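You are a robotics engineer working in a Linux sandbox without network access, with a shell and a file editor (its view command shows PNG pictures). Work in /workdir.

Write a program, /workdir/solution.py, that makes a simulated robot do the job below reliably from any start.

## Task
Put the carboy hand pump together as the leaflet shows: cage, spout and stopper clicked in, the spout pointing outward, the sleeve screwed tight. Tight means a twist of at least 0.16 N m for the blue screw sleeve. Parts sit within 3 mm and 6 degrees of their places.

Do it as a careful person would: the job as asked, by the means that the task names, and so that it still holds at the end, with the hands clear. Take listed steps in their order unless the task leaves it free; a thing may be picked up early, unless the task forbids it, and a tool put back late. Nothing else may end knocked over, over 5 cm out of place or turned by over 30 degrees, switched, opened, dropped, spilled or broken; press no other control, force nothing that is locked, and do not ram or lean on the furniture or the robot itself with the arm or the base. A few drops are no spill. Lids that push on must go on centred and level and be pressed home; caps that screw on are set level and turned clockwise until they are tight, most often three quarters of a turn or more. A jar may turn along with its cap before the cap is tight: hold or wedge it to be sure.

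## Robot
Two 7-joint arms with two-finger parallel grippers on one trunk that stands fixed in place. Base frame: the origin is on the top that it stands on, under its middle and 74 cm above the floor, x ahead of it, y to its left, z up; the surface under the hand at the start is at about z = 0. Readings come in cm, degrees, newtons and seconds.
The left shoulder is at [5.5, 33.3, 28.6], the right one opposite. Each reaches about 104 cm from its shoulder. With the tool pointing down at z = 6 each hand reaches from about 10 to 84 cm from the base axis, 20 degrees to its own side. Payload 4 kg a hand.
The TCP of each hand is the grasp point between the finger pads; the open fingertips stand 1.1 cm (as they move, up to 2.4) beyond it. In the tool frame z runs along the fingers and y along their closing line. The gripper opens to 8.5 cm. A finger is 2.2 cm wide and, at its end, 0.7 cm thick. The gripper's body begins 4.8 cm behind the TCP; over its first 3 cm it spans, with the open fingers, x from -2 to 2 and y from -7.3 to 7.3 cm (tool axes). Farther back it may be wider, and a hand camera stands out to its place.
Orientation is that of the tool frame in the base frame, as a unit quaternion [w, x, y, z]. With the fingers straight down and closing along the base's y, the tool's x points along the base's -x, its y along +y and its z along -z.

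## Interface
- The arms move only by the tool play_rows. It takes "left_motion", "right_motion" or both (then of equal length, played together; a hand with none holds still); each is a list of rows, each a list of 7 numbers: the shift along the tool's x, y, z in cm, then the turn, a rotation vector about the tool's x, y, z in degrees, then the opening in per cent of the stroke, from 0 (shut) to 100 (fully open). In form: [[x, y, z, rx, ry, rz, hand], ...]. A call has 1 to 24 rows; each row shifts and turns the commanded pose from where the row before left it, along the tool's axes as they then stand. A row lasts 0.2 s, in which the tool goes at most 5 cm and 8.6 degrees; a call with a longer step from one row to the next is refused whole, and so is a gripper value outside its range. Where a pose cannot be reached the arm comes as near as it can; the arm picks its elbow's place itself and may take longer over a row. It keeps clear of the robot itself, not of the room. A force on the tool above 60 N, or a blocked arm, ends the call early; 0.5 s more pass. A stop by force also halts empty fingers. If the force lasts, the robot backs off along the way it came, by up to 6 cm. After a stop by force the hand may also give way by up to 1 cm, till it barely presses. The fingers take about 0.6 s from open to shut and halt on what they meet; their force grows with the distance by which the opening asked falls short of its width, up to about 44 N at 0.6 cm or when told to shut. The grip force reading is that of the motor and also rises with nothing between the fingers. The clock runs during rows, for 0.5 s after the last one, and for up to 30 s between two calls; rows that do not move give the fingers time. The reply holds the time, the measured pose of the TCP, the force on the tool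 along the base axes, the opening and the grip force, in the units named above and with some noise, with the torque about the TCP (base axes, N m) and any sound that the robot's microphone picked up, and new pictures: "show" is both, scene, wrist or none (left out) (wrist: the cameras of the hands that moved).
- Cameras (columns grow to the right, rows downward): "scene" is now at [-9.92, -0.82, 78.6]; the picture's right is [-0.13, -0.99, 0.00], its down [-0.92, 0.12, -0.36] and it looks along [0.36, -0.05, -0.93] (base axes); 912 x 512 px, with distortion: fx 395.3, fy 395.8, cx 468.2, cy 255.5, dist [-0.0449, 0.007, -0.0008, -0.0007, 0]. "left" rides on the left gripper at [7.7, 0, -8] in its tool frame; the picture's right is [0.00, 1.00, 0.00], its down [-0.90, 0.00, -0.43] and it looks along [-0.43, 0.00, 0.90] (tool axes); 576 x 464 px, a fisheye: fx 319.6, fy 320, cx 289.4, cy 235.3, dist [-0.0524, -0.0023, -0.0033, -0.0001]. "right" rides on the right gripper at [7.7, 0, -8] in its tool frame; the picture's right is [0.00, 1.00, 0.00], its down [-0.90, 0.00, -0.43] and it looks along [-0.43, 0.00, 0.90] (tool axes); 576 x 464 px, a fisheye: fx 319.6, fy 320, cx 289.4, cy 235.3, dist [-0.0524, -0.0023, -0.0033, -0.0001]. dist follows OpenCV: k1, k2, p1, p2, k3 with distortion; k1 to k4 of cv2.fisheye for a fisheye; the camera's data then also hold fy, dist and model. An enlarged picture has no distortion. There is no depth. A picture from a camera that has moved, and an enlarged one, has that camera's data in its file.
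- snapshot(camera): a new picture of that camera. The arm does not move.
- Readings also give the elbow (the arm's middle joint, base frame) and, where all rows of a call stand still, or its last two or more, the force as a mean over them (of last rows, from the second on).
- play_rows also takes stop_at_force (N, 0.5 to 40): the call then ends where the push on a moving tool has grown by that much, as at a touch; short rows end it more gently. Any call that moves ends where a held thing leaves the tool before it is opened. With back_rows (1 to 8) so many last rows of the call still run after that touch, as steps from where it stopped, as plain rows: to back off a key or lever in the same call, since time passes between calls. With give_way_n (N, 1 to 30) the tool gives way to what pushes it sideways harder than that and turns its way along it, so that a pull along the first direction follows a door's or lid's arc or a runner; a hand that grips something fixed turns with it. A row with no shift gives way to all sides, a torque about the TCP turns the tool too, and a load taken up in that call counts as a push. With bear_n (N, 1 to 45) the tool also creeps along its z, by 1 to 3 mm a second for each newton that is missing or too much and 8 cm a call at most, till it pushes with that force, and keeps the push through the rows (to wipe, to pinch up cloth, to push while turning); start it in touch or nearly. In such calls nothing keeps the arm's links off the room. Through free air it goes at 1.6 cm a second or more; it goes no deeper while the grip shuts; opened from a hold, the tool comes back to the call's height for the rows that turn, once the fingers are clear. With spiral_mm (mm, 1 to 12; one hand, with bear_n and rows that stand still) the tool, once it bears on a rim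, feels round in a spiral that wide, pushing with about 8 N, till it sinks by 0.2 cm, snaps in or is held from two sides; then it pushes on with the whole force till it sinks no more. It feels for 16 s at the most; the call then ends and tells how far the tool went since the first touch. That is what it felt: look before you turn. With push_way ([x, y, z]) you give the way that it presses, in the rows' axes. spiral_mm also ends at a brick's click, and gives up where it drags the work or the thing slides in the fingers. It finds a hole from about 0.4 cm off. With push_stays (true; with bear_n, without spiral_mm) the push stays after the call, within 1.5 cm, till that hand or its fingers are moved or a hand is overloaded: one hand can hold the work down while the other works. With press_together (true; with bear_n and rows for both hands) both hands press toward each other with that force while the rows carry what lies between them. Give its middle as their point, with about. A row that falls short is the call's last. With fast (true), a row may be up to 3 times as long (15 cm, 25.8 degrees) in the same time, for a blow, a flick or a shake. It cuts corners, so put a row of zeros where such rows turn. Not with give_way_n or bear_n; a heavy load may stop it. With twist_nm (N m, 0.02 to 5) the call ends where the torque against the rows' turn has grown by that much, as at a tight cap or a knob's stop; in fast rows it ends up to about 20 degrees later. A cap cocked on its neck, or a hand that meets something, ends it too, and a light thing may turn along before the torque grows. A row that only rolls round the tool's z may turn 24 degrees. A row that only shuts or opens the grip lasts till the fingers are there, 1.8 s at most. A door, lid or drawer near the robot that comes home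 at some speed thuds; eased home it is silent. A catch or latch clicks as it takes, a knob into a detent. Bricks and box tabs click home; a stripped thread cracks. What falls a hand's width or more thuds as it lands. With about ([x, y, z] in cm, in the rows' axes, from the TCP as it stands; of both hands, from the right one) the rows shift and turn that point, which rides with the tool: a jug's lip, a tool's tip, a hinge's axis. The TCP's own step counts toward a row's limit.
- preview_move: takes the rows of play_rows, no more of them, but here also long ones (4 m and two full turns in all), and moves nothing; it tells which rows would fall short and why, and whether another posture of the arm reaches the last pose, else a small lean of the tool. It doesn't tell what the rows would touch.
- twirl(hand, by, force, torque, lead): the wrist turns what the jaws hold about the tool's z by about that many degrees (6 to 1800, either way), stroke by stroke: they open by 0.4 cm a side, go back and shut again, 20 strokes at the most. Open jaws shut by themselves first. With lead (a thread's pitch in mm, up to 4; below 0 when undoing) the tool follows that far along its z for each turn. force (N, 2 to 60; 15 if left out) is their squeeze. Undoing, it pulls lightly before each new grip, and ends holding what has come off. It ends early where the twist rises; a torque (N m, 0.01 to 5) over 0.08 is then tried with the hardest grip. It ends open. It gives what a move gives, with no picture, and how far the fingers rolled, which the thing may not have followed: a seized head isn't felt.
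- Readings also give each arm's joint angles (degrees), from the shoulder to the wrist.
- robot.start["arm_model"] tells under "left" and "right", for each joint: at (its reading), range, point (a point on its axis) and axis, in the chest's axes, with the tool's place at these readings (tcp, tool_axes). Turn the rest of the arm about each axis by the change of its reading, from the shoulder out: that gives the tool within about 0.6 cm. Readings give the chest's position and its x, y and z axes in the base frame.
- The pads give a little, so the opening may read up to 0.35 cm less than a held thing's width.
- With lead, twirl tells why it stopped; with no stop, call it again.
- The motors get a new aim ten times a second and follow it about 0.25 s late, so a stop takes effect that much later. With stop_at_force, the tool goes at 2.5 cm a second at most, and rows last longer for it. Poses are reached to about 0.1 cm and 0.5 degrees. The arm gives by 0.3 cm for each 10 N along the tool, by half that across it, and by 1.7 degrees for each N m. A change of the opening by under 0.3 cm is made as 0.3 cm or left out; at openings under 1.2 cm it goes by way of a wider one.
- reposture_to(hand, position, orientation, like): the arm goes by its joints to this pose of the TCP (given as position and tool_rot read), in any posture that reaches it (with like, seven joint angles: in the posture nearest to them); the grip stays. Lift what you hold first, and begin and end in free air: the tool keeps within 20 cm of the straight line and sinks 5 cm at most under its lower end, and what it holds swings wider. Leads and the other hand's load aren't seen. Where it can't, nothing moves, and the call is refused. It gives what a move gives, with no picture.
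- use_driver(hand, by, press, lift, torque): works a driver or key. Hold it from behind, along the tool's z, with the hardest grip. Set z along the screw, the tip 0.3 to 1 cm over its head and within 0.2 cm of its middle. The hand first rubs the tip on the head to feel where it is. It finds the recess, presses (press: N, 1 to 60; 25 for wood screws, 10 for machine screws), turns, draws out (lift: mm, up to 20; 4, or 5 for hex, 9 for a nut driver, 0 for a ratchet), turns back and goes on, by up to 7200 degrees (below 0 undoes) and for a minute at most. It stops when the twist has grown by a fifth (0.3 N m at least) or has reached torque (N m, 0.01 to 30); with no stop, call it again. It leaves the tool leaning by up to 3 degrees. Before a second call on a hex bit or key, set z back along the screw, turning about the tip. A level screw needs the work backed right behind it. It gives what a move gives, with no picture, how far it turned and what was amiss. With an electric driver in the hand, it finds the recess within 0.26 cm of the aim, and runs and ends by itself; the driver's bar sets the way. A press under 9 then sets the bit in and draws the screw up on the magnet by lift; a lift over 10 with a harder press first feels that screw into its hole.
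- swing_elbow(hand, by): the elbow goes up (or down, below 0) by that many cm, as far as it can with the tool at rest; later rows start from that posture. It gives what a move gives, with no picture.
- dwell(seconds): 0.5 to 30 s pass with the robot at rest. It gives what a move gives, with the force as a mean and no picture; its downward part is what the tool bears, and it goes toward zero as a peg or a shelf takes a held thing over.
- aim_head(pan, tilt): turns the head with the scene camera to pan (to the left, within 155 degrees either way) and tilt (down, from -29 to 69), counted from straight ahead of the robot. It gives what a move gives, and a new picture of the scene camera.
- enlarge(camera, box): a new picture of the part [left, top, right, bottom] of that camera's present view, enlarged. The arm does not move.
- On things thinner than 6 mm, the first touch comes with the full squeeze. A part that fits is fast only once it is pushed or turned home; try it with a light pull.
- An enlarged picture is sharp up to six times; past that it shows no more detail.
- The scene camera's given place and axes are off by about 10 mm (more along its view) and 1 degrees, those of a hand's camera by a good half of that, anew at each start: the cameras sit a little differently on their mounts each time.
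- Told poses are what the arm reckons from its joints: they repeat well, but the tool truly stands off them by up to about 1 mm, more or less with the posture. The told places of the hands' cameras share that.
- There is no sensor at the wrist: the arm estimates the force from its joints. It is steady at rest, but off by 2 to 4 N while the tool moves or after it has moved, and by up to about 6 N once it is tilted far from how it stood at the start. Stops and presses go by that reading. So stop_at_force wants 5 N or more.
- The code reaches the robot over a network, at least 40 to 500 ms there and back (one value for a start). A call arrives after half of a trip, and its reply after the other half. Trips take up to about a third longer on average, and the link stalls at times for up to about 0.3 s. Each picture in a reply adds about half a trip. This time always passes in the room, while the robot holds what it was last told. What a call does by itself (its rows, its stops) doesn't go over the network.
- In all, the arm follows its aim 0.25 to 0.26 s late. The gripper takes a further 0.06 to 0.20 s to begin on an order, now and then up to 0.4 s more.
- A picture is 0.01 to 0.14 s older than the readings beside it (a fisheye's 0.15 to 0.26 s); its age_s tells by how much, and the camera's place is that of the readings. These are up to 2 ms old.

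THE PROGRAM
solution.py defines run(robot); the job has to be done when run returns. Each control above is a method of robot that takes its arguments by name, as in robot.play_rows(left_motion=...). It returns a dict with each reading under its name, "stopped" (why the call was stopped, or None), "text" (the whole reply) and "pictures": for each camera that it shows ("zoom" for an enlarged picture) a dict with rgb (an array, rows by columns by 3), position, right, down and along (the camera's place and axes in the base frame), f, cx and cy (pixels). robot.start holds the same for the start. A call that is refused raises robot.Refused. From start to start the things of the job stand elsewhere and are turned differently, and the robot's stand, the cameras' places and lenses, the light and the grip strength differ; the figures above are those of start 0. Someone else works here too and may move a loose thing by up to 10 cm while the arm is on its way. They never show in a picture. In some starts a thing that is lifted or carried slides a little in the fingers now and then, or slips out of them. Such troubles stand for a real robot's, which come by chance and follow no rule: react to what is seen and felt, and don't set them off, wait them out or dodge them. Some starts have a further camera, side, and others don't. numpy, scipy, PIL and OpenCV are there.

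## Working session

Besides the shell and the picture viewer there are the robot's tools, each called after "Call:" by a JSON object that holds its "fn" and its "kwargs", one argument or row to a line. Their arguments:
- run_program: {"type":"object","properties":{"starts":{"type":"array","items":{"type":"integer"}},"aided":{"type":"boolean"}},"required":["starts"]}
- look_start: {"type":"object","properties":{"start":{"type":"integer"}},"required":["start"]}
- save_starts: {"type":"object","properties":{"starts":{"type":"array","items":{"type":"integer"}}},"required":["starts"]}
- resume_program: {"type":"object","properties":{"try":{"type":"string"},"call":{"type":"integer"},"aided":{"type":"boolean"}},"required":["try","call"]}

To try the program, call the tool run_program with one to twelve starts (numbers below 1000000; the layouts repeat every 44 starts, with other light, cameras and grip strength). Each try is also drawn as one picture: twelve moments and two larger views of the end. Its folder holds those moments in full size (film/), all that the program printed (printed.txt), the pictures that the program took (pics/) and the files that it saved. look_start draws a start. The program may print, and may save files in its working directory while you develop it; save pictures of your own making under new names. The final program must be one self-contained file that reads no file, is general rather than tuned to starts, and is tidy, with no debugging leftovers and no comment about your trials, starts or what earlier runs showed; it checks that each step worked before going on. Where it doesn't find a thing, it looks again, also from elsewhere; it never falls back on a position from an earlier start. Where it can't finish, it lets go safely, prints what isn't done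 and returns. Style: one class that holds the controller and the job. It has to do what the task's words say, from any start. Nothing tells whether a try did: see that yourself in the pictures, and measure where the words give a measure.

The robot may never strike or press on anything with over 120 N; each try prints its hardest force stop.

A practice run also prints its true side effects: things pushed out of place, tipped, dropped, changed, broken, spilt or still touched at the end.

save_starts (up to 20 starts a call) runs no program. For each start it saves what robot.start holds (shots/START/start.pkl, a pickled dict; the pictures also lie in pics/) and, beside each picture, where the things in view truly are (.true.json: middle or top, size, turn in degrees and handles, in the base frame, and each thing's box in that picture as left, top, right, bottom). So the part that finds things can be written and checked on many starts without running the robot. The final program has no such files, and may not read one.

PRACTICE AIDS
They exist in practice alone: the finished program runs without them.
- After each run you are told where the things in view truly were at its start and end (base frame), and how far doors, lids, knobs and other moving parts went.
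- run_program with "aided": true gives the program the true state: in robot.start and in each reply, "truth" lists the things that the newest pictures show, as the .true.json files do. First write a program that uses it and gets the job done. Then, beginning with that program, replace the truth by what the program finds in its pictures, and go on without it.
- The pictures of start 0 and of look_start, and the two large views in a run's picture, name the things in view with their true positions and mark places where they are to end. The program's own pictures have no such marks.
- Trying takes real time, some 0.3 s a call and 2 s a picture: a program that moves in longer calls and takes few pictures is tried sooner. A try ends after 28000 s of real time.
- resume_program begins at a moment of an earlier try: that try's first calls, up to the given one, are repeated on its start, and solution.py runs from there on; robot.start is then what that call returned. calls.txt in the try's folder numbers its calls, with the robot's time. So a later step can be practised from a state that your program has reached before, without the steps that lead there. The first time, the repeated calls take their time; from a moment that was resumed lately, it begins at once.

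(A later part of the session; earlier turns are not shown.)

View /tmp/m.png

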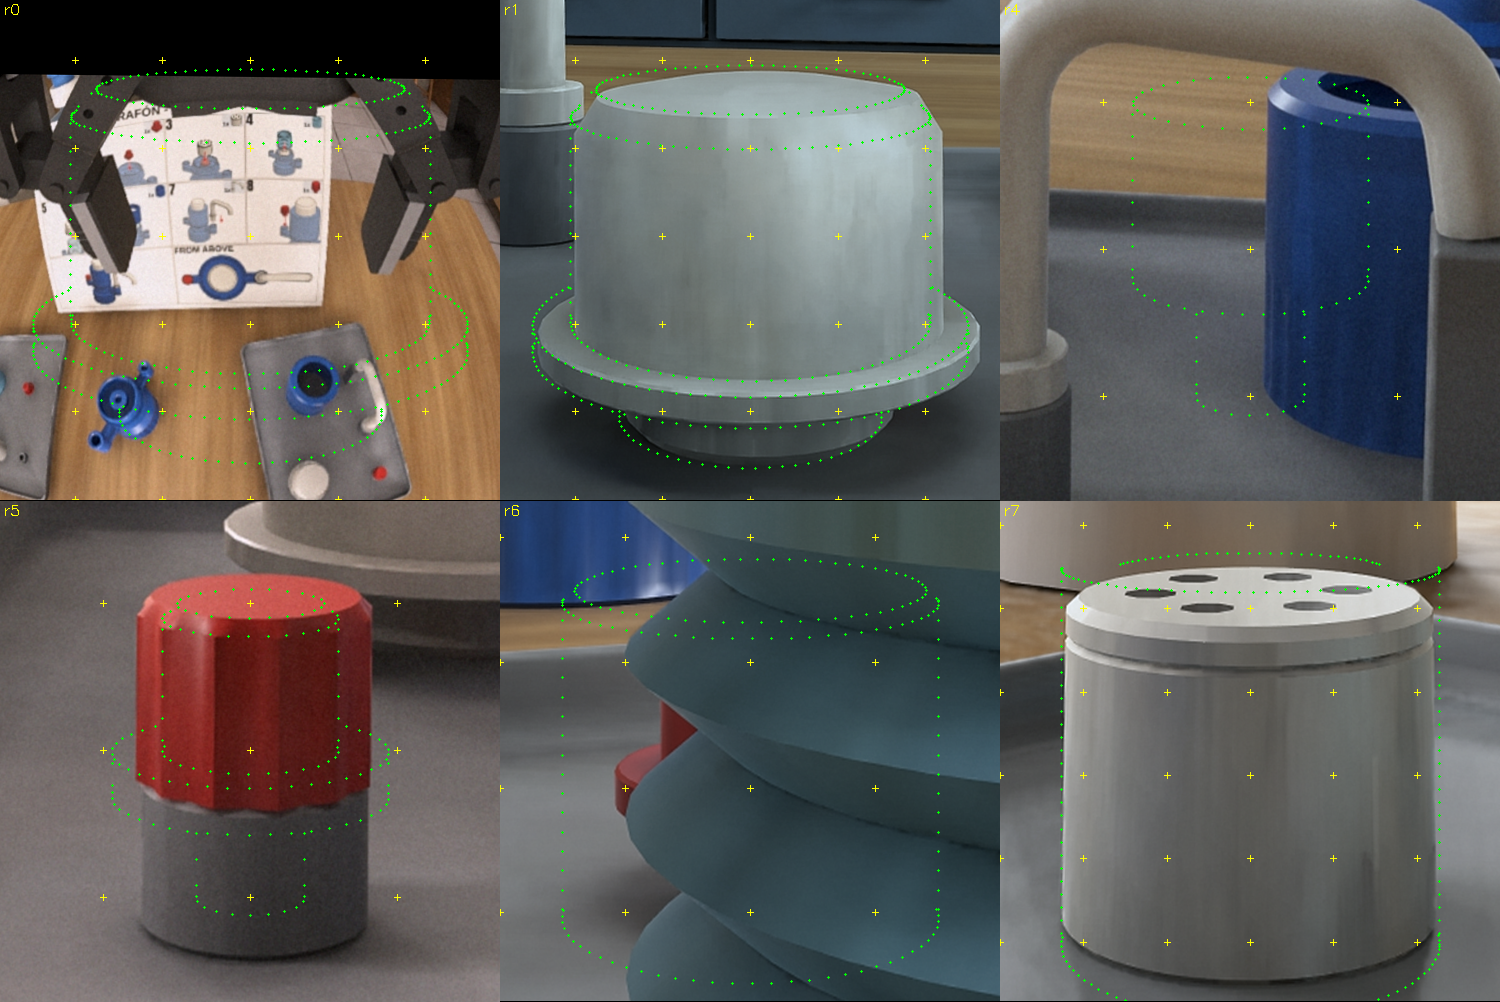

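View /tmp/m2.png

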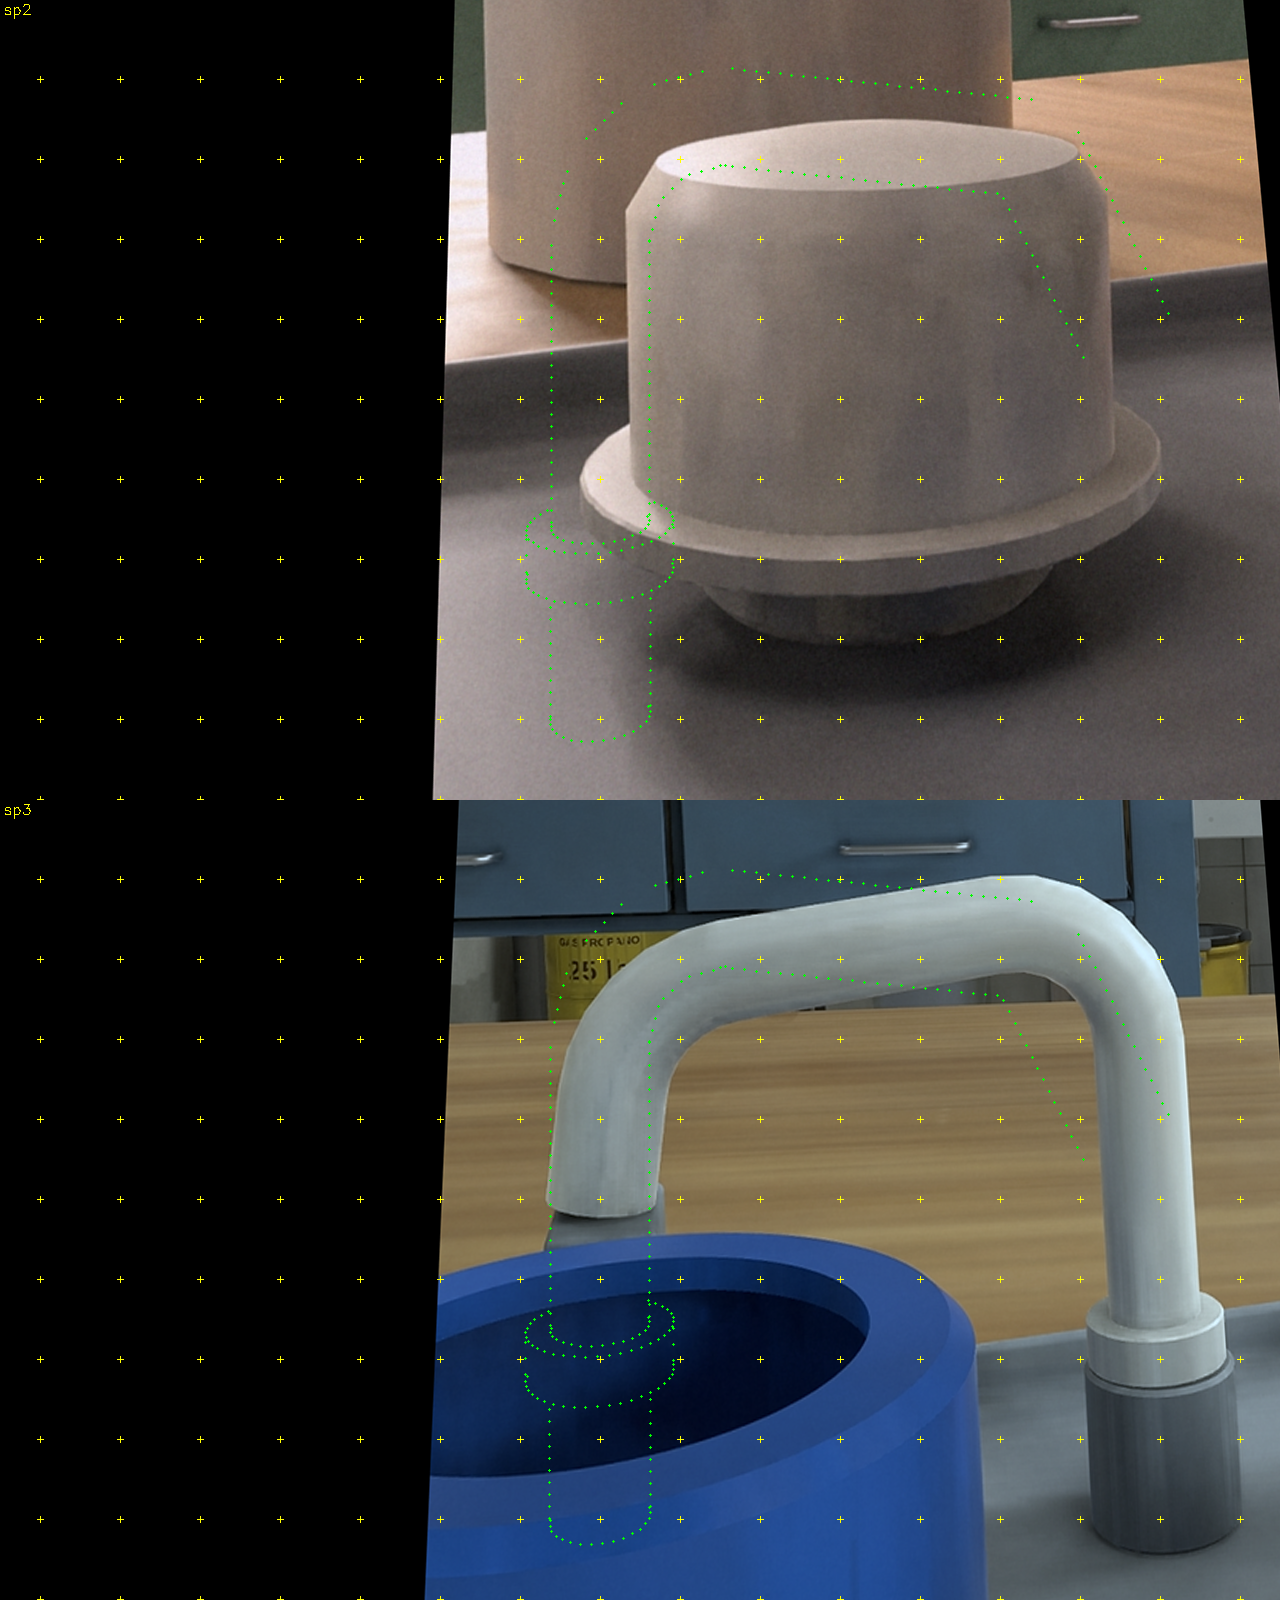

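```bash
cd /workdir; wc -l src/*.py dev/*.py; cat src/a_head.py src/b_parts.py
```

```text
    84 src/a_head.py
    51 src/b_parts.py
   304 src/c_geom.py
   152 src/d_arm.py
   466 src/e_class.py
   509 src/f_job.py
    38 dev/acc.py
    65 dev/base.py
    31 dev/c1.py
    31 dev/c2.py
   111 dev/dbg.py
    16 dev/e1.py
    22 dev/e10.py
    14 dev/e11.py
    30 dev/e2.py
    40 dev/e3.py
    30 dev/e4.py
    11 dev/e5.py
    17 dev/e6.py
    10 dev/e7.py
    15 dev/e8.py
    24 dev/e9.py
    14 dev/g1.py
    19 dev/g2.py
    16 dev/g3.py
    13 dev/g4.py
    38 dev/pl.py
    19 dev/rect.py
    21 dev/rect2.py
    25 dev/rp.py
    10 dev/run1.py
    14 dev/show.py
    11 dev/v1.py
    34 dev/v2.py
    16 dev/v3.py
    22 dev/vt.py
    21 dev/x1.py
  2364 total
"""Puts the carboy hand pump together with two arms and their hand cameras.

Lengths are in cm, angles in degrees, forces in N. Poses are 4 x 4 matrices in the base frame.
A part's frame lies on its axis at its lower end; the body's x points to the spout's socket.
"""
from functools import cache
from itertools import product
from types import SimpleNamespace as Record

import cv2
import numpy as np
from scipy.optimize import least_squares
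from scipy.spatial.distance import cdist
from scipy.spatial.transform import Rotation

norm, inverse = np.linalg.norm, np.linalg.inv


def spin(x=0., y=0., z=0.):
    """Pose that turns by this rotation vector."""
    pose = np.eye(4)
    pose[:3, :3] = Rotation.from_rotvec([x, y, z], degrees=True).as_matrix()
    return pose


def shift(x=0., y=0., z=0.):
    pose = np.eye(4)
    pose[:3, 3] = x, y, z
    return pose


def carry(pose, points):
    return np.asarray(points) @ pose[:3, :3].T + pose[:3, 3]


def nudge(pose, step):
    """The pose shifted by step[:3] and turned about its own origin by step[3:], in the outer axes."""
    place = pose[:3, 3]
    return shift(*(place + step[:3])) @ spin(*step[3:]) @ shift(*-place) @ pose


def difference(pose, other):
    """The step that nudges pose onto other."""
    turn = Rotation.from_matrix(other[:3, :3] @ pose[:3, :3].T).as_rotvec(degrees=True)
    return np.r_[other[:3, 3] - pose[:3, 3], turn]


def tool(heading, pitch=0.):
    """Fingers down, the camera looking toward heading; a pitch swings the fingertips that way."""
    return spin(z=heading) @ spin(y=180 - pitch)


def yaw_of(pose):
    return np.degrees(np.arctan2(pose[1, 0], pose[0, 0]))


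def lean_of(pose):
    return np.degrees(np.arccos(np.clip(pose[2, 2], -1, 1)))


def wrap(angle):
    return (angle + 180) % 360 - 180


def ramp(value, low, high):
    return np.clip((value - low) / (high - low), 0, 1)


def lathe(outline, bores=(), rims=None, pose=np.eye(4)):
    """A solid of revolution: outline is (radius, z) upward, bores are (radius, from z, to z), rims show as edges."""
    return Record(outline=np.array(outline, float), bores=bores, rims=outline if rims is None else rims, pose=pose)


def tube(radius, line):
    """A bent tube along a line of (x, z) points."""
    return [lathe([(radius, 0), (radius, np.hypot(x1 - x0, z1 - z0))], rims=(),
                  pose=shift(x0, 0, z0) @ spin(y=np.degrees(np.arctan2(x1 - x0, z1 - z0))))
            for (x0, z0), (x1, z1) in zip(line, line[1:])]


def placed(pose, solids):
    return [Record(**{**vars(solid), 'pose': pose @ solid.pose}) for solid in solids]


SPOUT_SOCKET, VENT_SOCKET = 5.44, -4.87
SHAPES = {
    'body': [lathe([(3.42, 0), (3.42, 2.75), (2.68, 3.3), (2.68, 5.25), (3.02, 5.65), (3.02, 6.0), (2.62, 6.0),
                    (2.62, 7.3)], [(2.33, 6.0, 7.3)],
                   [(3.42, 0), (3.42, 2.75), (3.02, 5.65), (3.02, 6.0), (2.61, 7.3), (2.33, 7.22)]),
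             lathe([(1.07, 6.0), (1.07, 6.8)], [(.4, 6.0, 6.8)], [(1.07, 6.8), (.4, 6.7)]),
             lathe([(1.05, 3.45), (1.05, 6.2)], [(.62, 4.4, 6.2)], [(1.05, 3.45), (1.04, 6.2), (.62, 6.1)],
                   shift(SPOUT_SOCKET)),
             lathe([(.8, 3.75), (.8, 5.6)], [(.4, 4.7, 5.6)], [(.8, 3.75), (.79, 5.6), (.4, 5.5)], shift(VENT_SOCKET)),
             *tube(.5, [(2.6, 4.7), (4.5, 4.7)]), *tube(.48, [(-2.6, 4.1), (-4.2, 4.1)])],
    'valve': [lathe([(.37, 0), (.37, .7), (.94, .7), (.94, 1.0), (.6, 1.0), (.6, 1.9), (.5, 2.0)])],
    'cage': [lathe([(1.5, 0), (1.5, 2.6)], [(1.08, 0, 2.3)], [(1.5, 0), (1.5, 2.5), (1.4, 2.6), (1.08, 0)])],
    'bellows': [lathe([(2.25, 0), (2.25, 4.6)], [(1.6, 0, 4.6)], [(2.25, .1), (2.25, 4.5), (1.6, .1), (1.6, 4.5)])],
    'top': [lathe([(1.49, 0), (1.49, .8), (2.45, .8), (2.45, 1.1), (2.03, 1.1), (2.03, 3.4), (1.75, 3.7)])],
    'sleeve': [lathe([(3.0, 0), (3.0, 5.0), (2.8, 5.3)], [(2.7, 0, 4.9), (2.15, 4.9, 5.3)],
                     [(3.0, 0), (3.0, 5.0), (2.8, 5.3), (2.7, 0), (2.15, 5.3)])],
    'spout': [lathe([(.61, 0), (.61, 1.8), (.9, 1.8), (.9, 2.4), (.6, 2.4)]),
              *tube(.6, [(0, 2.4), (0, 6.0), (.2, 6.75), (.75, 7.3), (1.5, 7.5), (5.4, 7.1), (6.6, 4.7)])],
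    'stopper': [lathe([(.37, 0), (.37, .8), (.8, .8), (.8, 2.0)])],
}


def part(colour, tilts, width=0., heights=(), seat=(0, 0), entry=0., slack=.3, clicks=False):
    """How a part looks and rests, where it is gripped, its seat (x, z) on the body and how far it goes in."""
    return Record(colour=colour, rests=[spin(*tilt) if np.ndim(tilt) else spin(y=tilt) for tilt in tilts],
                  width=width, heights=heights, seat=shift(seat[0], 0, seat[1]), entry=entry, slack=slack, clicks=clicks)


PARTS = {
    'body': part('blue', [0]),
    'valve': part('red', [0, 180, 51, 109], 1.2, (1.15, 1.4), (0, 6.1), .7),
    'cage': part('white', [0, 180, 90], 3.0, (1.55, 1.8), (0, 6.0), 2.1, .4, True),
    'bellows': part('pale', [0, 90], 4.5, (2.3, 2.9), (0, 6.0), 2.6),
    'top': part('white', [0, 180, 100, 40], 4.06, (1.7, 2.2), (0, 9.8), .8),
    'sleeve': part('blue', [0, 180, 90], 6.0, (2.6, 3.2), (0, 6.97), 6.6),
    'spout': part('white', [0, (90, 0), (-90, 0)], 1.2, (2.7, 3.4, 4.2), (SPOUT_SOCKET, 4.4), 1.8, 1., True),
    'stopper': part('red', [0, 180, 90], 1.6, (1.05, 1.3), (VENT_SOCKET, 4.8), .8, .45, True),
}
ORDER = list(PARTS)[1:]
OTHER = {'left': 'right', 'right': 'left'}
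STROKE = 8.5
TRAY_FLOOR = .4
TRAY = 12, 9
LEAFLET_SLOPE = .51
SLEEVE_HOME = 6.0
THREAD_PITCH = .3
TIGHTENING_STROKE = 32
TIGHT_PUSH = 6.5
PRESS_POINTS = {'cage': (0, 0, 2.6), 'spout': (1.2, 0, 8.1), 'stopper': (0, 0, 2)}
```

```bash
cd /workdir; cat src/c_geom.py
```

```text
def fingertip(width):
    """How far the fingertips stand beyond the TCP at this opening."""
    return np.sqrt(5.715 ** 2 - (width / 2 - .6) ** 2) - 3.315


def gripper_boxes(width):
    """The gripper as boxes in the tool frame: low corners and high corners."""
    half, tip = width / 2, fingertip(width)
    finger = [(-1.1, half, tip - .6, 1.1, half + .75, tip), (-1.1, half, tip - 3.75, 1.1, half + 1.4, tip - .6),
              (-1.9, half + .3, tip - 6, 1.9, half + 3.2, tip - 3.5), (-1.9, 0, -9, 1.9, 6.6 + width / 10, -4.8)]
    boxes = finger + [(x0, -y1, z0, x1, -y0, z1) for x0, y0, z0, x1, y1, z1 in finger]
    boxes += [(-5.9, -4.4, -13, 4, 4.4, -8), (2, -2, -14, 10.6, 2, -7.5), (-4, -5, -18, 8.3, 5, -13)]
    boxes = np.array(boxes)
    return boxes[:, :3], boxes[:, 3:]


def circle(radius, z, count):
    """Points round the z axis, and the tangent at each."""
    angle = np.arange(count) * 2 * np.pi / count
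    cos, sin = np.cos(angle), np.sin(angle)
    return np.c_[radius * cos, radius * sin, np.full(count, z)], np.c_[-sin, cos, np.zeros(count)]


def skin(solids, spacing=.5):
    """Points all over the outside of the solids."""
    points = []
    for solid in solids:
        for low, high in zip(solid.outline, solid.outline[1:]):
            for radius, z in np.linspace(low, high, int(norm(high - low) / spacing) + 2):
                points.append(carry(solid.pose, circle(radius, z, 4 * int(radius * 1.6 / spacing + 1))[0]))
    return np.vstack(points)


def contours(solids, eye, spacing):
    """Points and tangents of the solids' rims and of their flanks' outlines as seen from eye."""
    found = []
    for solid in solids:
        x, y, z = carry(inverse(solid.pose), eye)
        lines = [circle(radius, height, int(2 * np.pi * radius / spacing) + 4) for radius, height in solid.rims]
        for (r0, z0), (r1, z1) in zip(solid.outline, solid.outline[1:]):
            cosine = (r0 + (z - z0) * (r1 - r0) / max(z1 - z0, 1e-6)) / max(np.hypot(x, y), 1e-6)
            if z1 - z0 < spacing or abs(cosine) >= 1:
                continue
            count = int((z1 - z0) / spacing)
            for angle in np.arctan2(y, x) + np.arccos(cosine) * np.array([-1, 1]):
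                low = np.array([r0 * np.cos(angle), r0 * np.sin(angle), z0])
                span = np.array([r1 * np.cos(angle), r1 * np.sin(angle), z1]) - low
                lines.append((low + (np.arange(count)[:, None] + .5) / count * span,
                              np.tile(span / norm(span), (count, 1))))
        found += [(carry(solid.pose, points), tangents @ solid.pose[:3, :3].T) for points, tangents in lines]
    return [np.vstack(column) for column in zip(*found)]


def behind_solids(points, eye, solids):
    """Which points the solids hide from eye."""
    hidden = np.zeros(len(points), bool)
    steps = np.r_[np.arange(.08, 1, .08), np.arange(1, 14, .2)][:, None, None]
    for solid in solids:
        local = inverse(solid.pose)
        start = carry(local, points)
        way = carry(local, eye) - start
        probe = start + steps * way / norm(way, axis=1, keepdims=True)
        radius, z = np.hypot(probe[..., 0], probe[..., 1]), probe[..., 2]
        radii, heights = solid.outline.T
        inside = (z > heights[0] + .01) & (z < heights[-1] - .01) & (radius < np.interp(z, heights, radii) - .02)
        for size, low, high in solid.bores:
            inside &= (radius > size + .02) | (z < low - .01) | (z > high + .01)
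        hidden |= inside.any(0)
    return hidden


def behind_boxes(points, eye, low, high):
    """Which points the boxes hide from eye."""
    way = (eye - points)[:, None] + 1e-9
    first, second = (low - points[:, None]) / way, (high - points[:, None]) / way
    enter, leave = np.minimum(first, second).max(2), np.maximum(first, second).min(2)
    return ((enter < leave) & (leave > 0) & (enter < 1)).any(1)


def project(view, points, eye=None):
    """Pixels at which the view shows the points."""
    x, y, z = np.moveaxis(carry(inverse(view.eye if eye is None else eye), points), -1, 0)
    if view.dist is None:
        scale = 1 / np.maximum(z, .1)
    else:
        off = np.hypot(x, y) + 1e-9
        angle = np.minimum(np.arctan2(off, z), 1.3)
        scale = angle * np.polyval([*view.dist[::-1], 1], angle ** 2) / off
    return np.stack([x * scale, y * scale], -1) * view.focal + view.centre


def on_level(view, pixel, height):
    """The point at this height that the view shows at the pixel."""
    x, y = (np.asarray(pixel) - view.centre) / view.focal
    z = 1.
    if view.dist is not None:
        bent = angle = np.hypot(x, y) + 1e-9
        for _ in range(6):
            angle = bent / np.polyval([*view.dist[::-1], 1], min(angle, 1.3) ** 2)
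        z = bent / np.tan(angle)
    way = view.eye[:3, :3] @ [x, y, z]
    return view.eye[:3, 3] + way * (height - view.eye[2, 3]) / min(way[2], -1e-3)


def silhouette(view, solids, shrink):
    """Mask of the solids in the view, shrunk by that factor: 1 on them, 0.5 in their bores' mouths."""
    mask = np.zeros((view.rgb.shape[0] // shrink, view.rgb.shape[1] // shrink), np.uint8)

    def fill(points, value):
        pixels = np.clip((project(view, points) + .5) / shrink - .5, -1e3, 1e3)
        cv2.fillConvexPoly(mask, cv2.convexHull(np.int32(pixels * 8)), value, shift=3)

    for solid in solids:
        rims = [circle(radius, z, 20)[0] for radius, z in solid.outline]
        for pair in zip(rims, rims[1:]):
            fill(carry(solid.pose, np.vstack(pair)), 2)
    for solid in solids:
        above = carry(inverse(solid.pose), view.eye[:3, 3])[2]
        for radius, low, high in solid.bores:
            if above > high == solid.outline[-1, 1] or above < low == solid.outline[0, 1]:
                fill(carry(solid.pose, circle(radius, high if above > high else low, 20)[0]), 1)
    return mask.astype(np.float32) / 2


def sample(image, pixels):
    """The image's values at these pixels; zero outside it."""
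    flat = pixels.reshape(-1, 2).astype(np.float32)
    grid = np.pad(flat, ((0, -len(flat) % 1024), (0, 0))).reshape(-1, 1024, 2)
    values = cv2.remap(image, grid, None, cv2.INTER_LINEAR)
    return values.reshape(-1, *image.shape[2:])[:len(flat)].reshape(*pixels.shape[:-1], *image.shape[2:])


def white_balance(rgb):
    """Gains that make the picture's greys neutral."""
    colours = cv2.GaussianBlur(rgb, (0, 0), 1.5)[::3, ::3].reshape(-1, 3).astype(float)
    colours = colours[(colours.min(1) > 45) & (colours.max(1) < 235)]
    tints, grey = np.log(colours / colours[:, 1:2]), np.zeros(3)
    for width in (.15, .12, .1, .08, .06, .05, .04, .04):
        weights = np.exp(-((tints - grey) ** 2).sum(1) / (2 * width ** 2)) + 1e-12
        grey = weights @ tints / weights.sum()
    return np.exp(-grey)


def colour_maps(view, shrink=1):
    """For each colour of the job, how surely each pixel has it. White comes in several degrees of brightness."""
    rgb = cv2.resize(view.rgb, None, fx=1 / shrink, fy=1 / shrink, interpolation=cv2.INTER_AREA)
    level = np.log(rgb + 8)
    red, blue, light = level[..., 0] - level[..., 1], level[..., 2] - level[..., 1], rgb.mean(2)
    neutral = ramp(abs(blue - red), .33, .2) * ramp(abs(red), .2, .13)
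    return {'red': [ramp(red, .4, .6) * ramp(blue, -.4, -.25)],
            'blue': [ramp(blue, .2, .33) * ramp(red, .1, 0)],
            'pale': [ramp(red, -.1, -.17) * ramp(blue, .02, .07) * ramp(blue, .33, .24)],
            'white': [neutral * ramp(light / limit, .95, 1.05) for limit in (85, 105, 124, 145, 168, 194, 222)],
            'neutral': neutral, 'light': light,
            'wood': ramp(blue, -.12, -.22) * ramp(red, .05, .12) * ramp(red, .55, .4)}


def in_sight(view, points):
    """Which points lie inside the picture and are not behind the hand's own fingers."""
    pixels = project(view, points)
    inside = ((pixels > 4) & (pixels < np.array(view.rgb.shape[1::-1]) - 5)).all(1)
    low, high = gripper_boxes(view.width)
    local = inverse(view.tcp)
    return inside & ~behind_boxes(carry(local, points), carry(local, view.eye[:3, 3]), low[:8] - .12, high[:8] + .12)


def fit_edges(view, solids, pose, slack, axes=np.eye(4), others=(), reach=.25):
    """Moves the solids from pose till their edges lie on the picture's.

    slack tells how far they may go along and about the given axes; others are solids that may hide them.
    """
    image = cv2.GaussianBlur(np.sqrt(view.rgb + 8), (0, 0), 1.1)
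    eye, start, turn = view.eye[:3, 3], pose, np.kron(np.eye(2), axes[:3, :3])
    stiffness = turn @ np.diag(1 / np.square(slack)) @ turn.T
    pixel = norm(pose[:3, 3] - eye) / view.focal[0]
    spacing = .06 * np.sqrt(sum(np.ptp(solid.outline[:, 1]) + solid.outline[:, 0].max() for solid in solids))
    for window in np.geomspace(reach, max(.025, 1.5 * pixel), 4):
        points, tangents = contours(solids, carry(inverse(pose), eye), spacing)
        seen = in_sight(view, carry(pose, points))
        seen[seen] = ~behind_solids(carry(pose, points[seen]), eye, placed(pose, solids) + list(others))
        points, tangents = points[seen], tangents[seen]
        if len(points) < 15:
            return Record(pose=pose, quality=0., score=0.)
        offsets = np.linspace(-2.5, 2.5, 2 * int(2.5 * window / pixel) + 3) * window / pixel
        middles = (offsets[1:] + offsets[:-1]) / 2
        for _ in range(5):
            world = carry(pose, points)
            pixels = project(view, world)
            along = project(view, carry(pose, points + .01 * tangents)) - pixels
            along /= norm(along, axis=1, keepdims=True) + 1e-9
            across = along[:, ::-1] * [1, -1]
            line = np.clip(pixels[:, None] + offsets[:, None] * across[:, None], 0, np.array(image.shape[1::-1]) - 1)
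            slope = norm(np.diff(sample(image, line), axis=1), axis=2) / (offsets[1] - offsets[0])
            power = np.maximum(slope - np.median(slope, axis=1, keepdims=True), 0) ** 2
            power *= np.exp(-.5 * (middles * pixel / window) ** 2)
            miss = power @ middles / (power.sum(1) + 1e-9)
            strength = power.max(1) / (power.max(1) + .06 ** 2)
            weight = strength / (1 + (miss * pixel / window) ** 2) * (40 / len(points)) / (window / pixel) ** 2
            rates = np.stack([((project(view, carry(nudge(pose, .01 * unit), points)) - pixels) * across).sum(1) / .01
                              for unit in np.eye(6)], 1)
            pose = nudge(pose, np.linalg.solve(rates.T * weight @ rates + stiffness,
                                               rates.T * weight @ miss + stiffness @ difference(pose, start)))
    hit = strength * ramp(abs(miss) * pixel / window, 1.2, .6)
    shape = silhouette(view, placed(pose, solids), 1)
    trust = np.where(sample(shape, pixels[:, None] + across[:, None] * [[-3], [3]]).min(1) < .25, 1, .2)
    return Record(pose=pose, quality=np.average(hit, weights=trust), score=(hit - .5 * trust).sum() * spacing,
                  view=view, points=points, pixels=pixels + miss[:, None] * across, across=across, hit=hit)


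def box_corners(low, high):
    return np.where(np.array(list(product((0, 1), repeat=3)))[:, None], high, low).transpose(1, 0, 2)


def finger_mask(view, shrink=1):
    """Where the view shows the hand's own fingers."""
    mask = np.zeros((view.rgb.shape[0] // shrink, view.rgb.shape[1] // shrink), np.uint8)
    low, high = gripper_boxes(view.width)
    for corners in box_corners(low[:8] - .15, high[:8] + .15):
        pixels = np.clip(project(view, carry(view.tcp, corners)) / shrink, -3e3, 3e3)
        cv2.fillConvexPoly(mask, cv2.convexHull(np.int32(pixels)), 1)
    return mask > 0


def match_colour(view, maps, solids, pose, reach):
    """Slides the solids over their level, by reach at most, till they cover a patch of one of the maps best.

    Gives the pose, the area covered in square cm less the misfit, and that as a share of the silhouette.
    """
    shrink = view.rgb.shape[0] // maps[0].shape[0]
    mask = silhouette(view, placed(pose, solids), shrink)
    middle = carry(pose, [0, 0, solids[0].outline[:, 1].mean()])
    cell = shrink * norm(middle - view.eye[:3, 3]) / view.focal[0]
    area = np.sum(mask == 1)
    if area < 10:
        return pose, -np.inf, 0.
    size = 2 * int(.4 / cell + 1) + 1
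    near = cv2.dilate(np.uint8(mask > 0), cv2.getStructuringElement(cv2.MORPH_ELLIPSE, (size, size)))
    left, top, wide, high = cv2.boundingRect(near)
    template = np.float32(2 * (mask == 1) - 1.5 * (near > mask * 2))[top:top + high, left:left + wide]
    pad = int(min(reach / cell + 1, mask.shape[0] * .7))
    scores = np.max([cv2.matchTemplate(np.pad(image, pad)[top:top + high + 2 * pad, left:left + wide + 2 * pad],
                                       template, cv2.TM_CCORR) for image in maps], 0) - area
    best = np.array(np.unravel_index(scores.argmax(), scores.shape))
    moved = on_level(view, project(view, middle) + (best[::-1] - pad) * shrink, middle[2]) - middle
    return shift(*moved) @ pose, scores.max() * cell ** 2, scores.max() / area


def resting_poses(name):
    """The ways in which a part may stand or lie on a level at z = 0, its middle over the origin."""
    points = skin(SHAPES[name], .3)
    poses = []
    for rest in PARTS[name].rests:
        turned = carry(rest, points)
        base = shift(*-(turned.min(0) + turned.max(0))[:2] / 2, -turned[:, 2].min()) @ rest
        same_all_round = name not in ('body', 'spout') and abs(rest[2, 2]) > .99
        poses += [spin(z=yaw) @ base for yaw in range(0, 1 if same_all_round else 360, 15)]
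    return poses


TABLE = np.stack([*np.meshgrid(np.arange(0, 100, .5), np.arange(-70, 70, .5), indexing='ij'), np.zeros((200, 280))], -1)


def from_above(views, images, height):
    """The images, one for each view, laid onto the level at this height and averaged."""
    total, weight = 0, 1e-3
    for view, image in zip(views, images):
        pixels = project(view, TABLE + [0, 0, height])
        total, weight = total + sample(image * view.valid, pixels), weight + sample(view.valid, pixels)
    return np.float32(total / weight)


def match_outline(layers, yaws):
    """The pose on the table at which each layer's points cover its map best, and the mean evidence there."""
    best = -np.inf, None
    for yaw in yaws:
        scores = 0
        for evidence, points in layers:
            kernel = np.zeros((121, 121), np.float32)
            np.add.at(kernel, tuple(np.int32(np.round(2 * carry(spin(z=yaw), points)[:, :2]) + 60).T), 1)
            scores = scores + cv2.filter2D(evidence, -1, kernel / len(points) / len(layers), borderType=0)
        if scores.max() > best[0]:
            best = scores.max(), shift(*TABLE.reshape(-1, 3)[scores.argmax()]) @ spin(z=yaw)
    return best[::-1]


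def grid(xs, ys, zs=0):
    return np.stack(np.meshgrid(xs, ys, zs), -1).reshape(-1, 3)


def frame_points(half_x, half_y, z=0, spacing=.5):
    """Points round a rectangle with cut corners."""
    return np.r_[grid([-half_x, half_x], np.arange(-half_y + .8, half_y - .7, spacing), z),
                 grid(np.arange(-half_x + .8, half_x - .7, spacing), [-half_y, half_y], z)]


def spheres(points, radius):
    return np.c_[points, np.full(len(points), radius)]


SKINS = {name: skin(solids) for name, solids in SHAPES.items()}
SPOUT_STAND = np.r_[skin([lathe([(1, 0), (1, 1.8)]), lathe([(.75, 0), (.75, .9)], pose=shift(-6.2))]),
                    grid([5.6, 6.4, 7.2], [-1, 0, 1], np.arange(0, 4.7, .5))]
```

```bash
cd /workdir; cat src/d_arm.py
```

```text
def unfold_arm(model, chest):
    """The arm's joints as they stand with all readings at zero, in the base frame."""
    points, axes = np.array(model['point']), np.array(model['axis'])
    tcp = shift(*model['tcp'])
    tcp[:3, :3] = Rotation.from_matrix(np.transpose(model['tool_axes'])).as_matrix()
    for index, angle in enumerate(model['at']):
        back = shift(*points[index]) @ spin(*-angle * axes[index]) @ shift(*-points[index])
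        points[index:], axes[index:], tcp = carry(back, points[index:]), axes[index:] @ back[:3, :3].T, back @ tcp
    points, tcp = points + chest, shift(*chest) @ tcp
    return Record(points=points, axes=axes, tcp=tcp, signs=np.sign(axes.sum(1)), limits=np.array(model['range']),
                  shoulder=np.r_[points[0, :2], points[1, 2]], lengths=np.diff([*points[[1, 3, 5], 2], tcp[2, 3]]))


def forward(arm, joints):
    """The TCP's pose and the elbow's place at these joint angles."""
    pose = np.eye(4)
    for index, (point, axis, angle) in enumerate(zip(arm.points, arm.axes, joints)):
        if index == 3:
            elbow = carry(pose, point)
        pose = pose @ shift(*point) @ spin(*angle * axis) @ shift(*-point)
    return pose @ arm.tcp, elbow


def zyz(matrix, sign):
    """Angles about z, y and z that give these rotations, the middle one with this sign."""
    return np.degrees(np.stack([np.arctan2(sign * matrix[..., 1, 2], sign * matrix[..., 0, 2]),
                                sign * np.arccos(np.clip(matrix[..., 2, 2], -1, 1)),
                                np.arctan2(sign * matrix[..., 2, 1], -sign * matrix[..., 2, 0])], -1))


def postures(arm, poses):
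    """Joint angles for each pose, with the elbow swung and the wrist flipped in several ways, and their strain.

    The strain is infinite where the pose is out of reach.
    """
    poses = np.array(poses)[:, None]
    upper, fore, hand = arm.lengths
    swing = np.radians(np.arange(-45, 46, 15))[:, None]
    span = poses[..., :3, 3] - hand * poses[..., :3, 2] - arm.shoulder
    length = norm(span, axis=-1, keepdims=True)
    ahead = span / length
    up = [0, 0, 1] - ahead[..., 2:] * ahead
    up /= norm(up, axis=-1, keepdims=True) + 1e-9
    rise = np.arccos(np.clip((upper ** 2 + length ** 2 - fore ** 2) / (2 * upper * length), -1, .999))
    first = np.cos(rise) * ahead + np.sin(rise) * (np.cos(swing) * up + np.sin(swing) * np.cross(ahead, up))
    second = span - upper * first
    second /= norm(second, axis=-1, keepdims=True)
    hinge = np.cross(first, second)
    hinge /= norm(hinge, axis=-1, keepdims=True)
    shoulder = zyz(np.stack([np.cross(hinge, first), hinge, first], -1), np.sign(np.cross(first, hinge)[..., 2]))
    bend = np.degrees(np.arccos(np.clip((first * second).sum(-1, keepdims=True), -1, 1)))
    wrist = np.stack([np.cross(hinge, second), hinge, second], -2) @ poses[..., :3, :3] @ arm.tcp[:3, :3].T
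    joints = np.hstack([np.concatenate([shoulder, bend, zyz(wrist, sign)], -1) for sign in (1, -1)]) * arm.signs
    room = np.minimum(joints - arm.limits[:, 0], arm.limits[:, 1] - joints) / [1, 1, 1, .4, 1.5, 1.5, 1.5]
    strain = (ramp(room, 25, 5) ** 2).sum(-1) + np.tile(swing[:, 0], 2) ** 2 * 2 + (joints[..., 4] / 250) ** 2
    strain += ramp(abs(joints[..., 5]), 22, 4) + ramp(joints[..., 3], 55, 25)
    return joints, np.where((room.min(-1) > 6) & (joints[..., 3] > 25), strain, np.inf)


def limb(start, end, radius):
    return spheres(np.linspace(start, end, int(norm(end - start) / 3) + 2), radius)


def arm_spheres(arm, tcp, elbow):
    """The arm from the upper arm to the gripper's back, as spheres."""
    wrist, flange = carry(tcp, [(0, 0, -arm.lengths[2]), (0, 0, -20)])
    return np.r_[limb(arm.shoulder + .4 * (elbow - arm.shoulder), elbow, 5.5), limb(elbow, wrist, 5),
                 limb(wrist, flange, 4.7)]


def gripper_spheres(tcp, width):
    """The gripper's outside, as small spheres."""
    points = []
    for low, high in zip(*gripper_boxes(width)):
        block = grid(*(np.linspace(a, b, int((b - a) / 1.6) + 2) for a, b in zip(low, high)))
        points.append(block[((block == low) | (block == high)).any(1)])
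    return spheres(carry(tcp, np.vstack(points)), .7)


def sphere_gap(some, others):
    """The narrowest gap between two sets of spheres."""
    return (cdist(some[:, :3], others[:, :3]) - some[:, 3:] - others[:, 3]).min(initial=np.inf)


def gripper_gap(tcp, width, obstacles, floor):
    """How much room the gripper has; its parts farther from the fingertips ask for more."""
    low, high = gripper_boxes(width)
    wanted = np.array([0, .05, .15, .3] * 2 + [.7] * 3)
    local = carry(inverse(tcp), obstacles[:, :3])
    near = (abs(local - [2, 0, -8]) - obstacles[:, 3:] < [12, 11, 14]).all(1)
    beyond = np.maximum(low - local[near, None], local[near, None] - high)
    gaps = norm(np.maximum(beyond, 0), axis=2) + np.minimum(beyond.max(2), 0) - obstacles[near, 3:] - wanted
    heights = carry(tcp, box_corners(low, high))[..., 2].min(1) - floor - wanted
    return min(gaps.min(initial=3.), heights.min())


def raised(pose, height):
    return shift(z=height) @ pose


def twins(name, pose):
    """The poses in which the part looks and fits as in this one."""
    return [pose @ spin(z=angle) for angle in range(0, 1 if name == 'spout' else 360, 15)]


def grip_at(pose, width, drawback=0., roll=0):
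    """A tool pose in a part's frame, the width between the fingers there, and how far it must be able to roll on."""
    return Record(pose=pose, width=width, drawback=drawback, roll=roll)


@cache
def grips(name, fitting=True):
    """The grips for seating a part, or else all those for moving it about."""
    spec, found = PARTS[name], []
    surface = spheres(skin(SHAPES[name], .25), 0)
    tip, middle = fingertip(spec.width), spec.heights[-1] + .2
    for side in (0, 180, 90, 270) if name == 'spout' else (0,):
        for pitch, height, offset in product(range(-60, 61, 15), spec.heights, (.5, .1, -.3)):
            if pitch or offset == .5:
                pose = shift(z=height) @ tool(side, pitch) @ shift(-offset * np.sign(pitch), 0, -tip)
                drawback = abs(pitch) / 30 + (height - spec.heights[0]) / 2 + .5 - offset + (side % 180 > 0)
                found.append(grip_at(pose, spec.width, drawback))
        for pitch, depth, offset in product(range(-180, 180, 15), () if fitting else (.9, .5), (0, -.7, .7)):
            if offset == 0 or abs(pitch) == 90:
                pose = shift(z=middle) @ tool(side, pitch) @ shift(offset, 0, depth - tip)
                found.append(grip_at(pose, spec.width, 1.9 - depth + abs(offset)))
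    for side, offset in product((90, -90), (0, -.6, .6)) if name == 'stopper' and not fitting else ():
        found.append(grip_at(shift(z=1) @ spin(x=side) @ tool(0) @ shift(offset, 0, .55 - tip), 2., 3 + abs(offset)))
    return [grip for grip in found if all(
        gripper_gap(raised(grip.pose, -lift * grip.pose[2, 2]), grip.width + .2, surface, -np.inf) > -.03
        for lift in (0, 1.5, 3))]


def presses(name):
    """Poses of the shut fingers just above the point at which a part is pressed home."""
    return [grip_at(shift(*PRESS_POINTS[name]) @ shift(z=.4 + abs(pitch) / 50) @ tool(heading, pitch)
                    @ shift(z=-fingertip(0)), 0., abs(pitch) / 20)
            for pitch in (0, 20, -20) for heading in range(0, 360 if name == 'spout' else 1, 30)]


def steadying(name):
    """Tool poses in the body's frame that steady the pump while this part goes on, and the width they pinch."""
    if name == 'stopper':
        return [shift(SPOUT_SOCKET, 0, height) @ tool(heading, pitch) @ shift(z=-fingertip(1.2))
                for height in (7.8, 8.8) for heading, pitch in ((180, 15), (180, 30), (0, -15), (0, -30))], 1.2
    return [shift(VENT_SOCKET, 0, 4.7) @ tool(heading, pitch) @ shift(z=.8 - fingertip(1.6))
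            for heading in (0, -15, 15) for pitch in (45, 37, 52)], 1.6


SLEEVE_GRIP = grip_at(shift(z=2.8) @ tool(0) @ shift(z=-fingertip(6)), 6.7, roll=TIGHTENING_STROKE)
```

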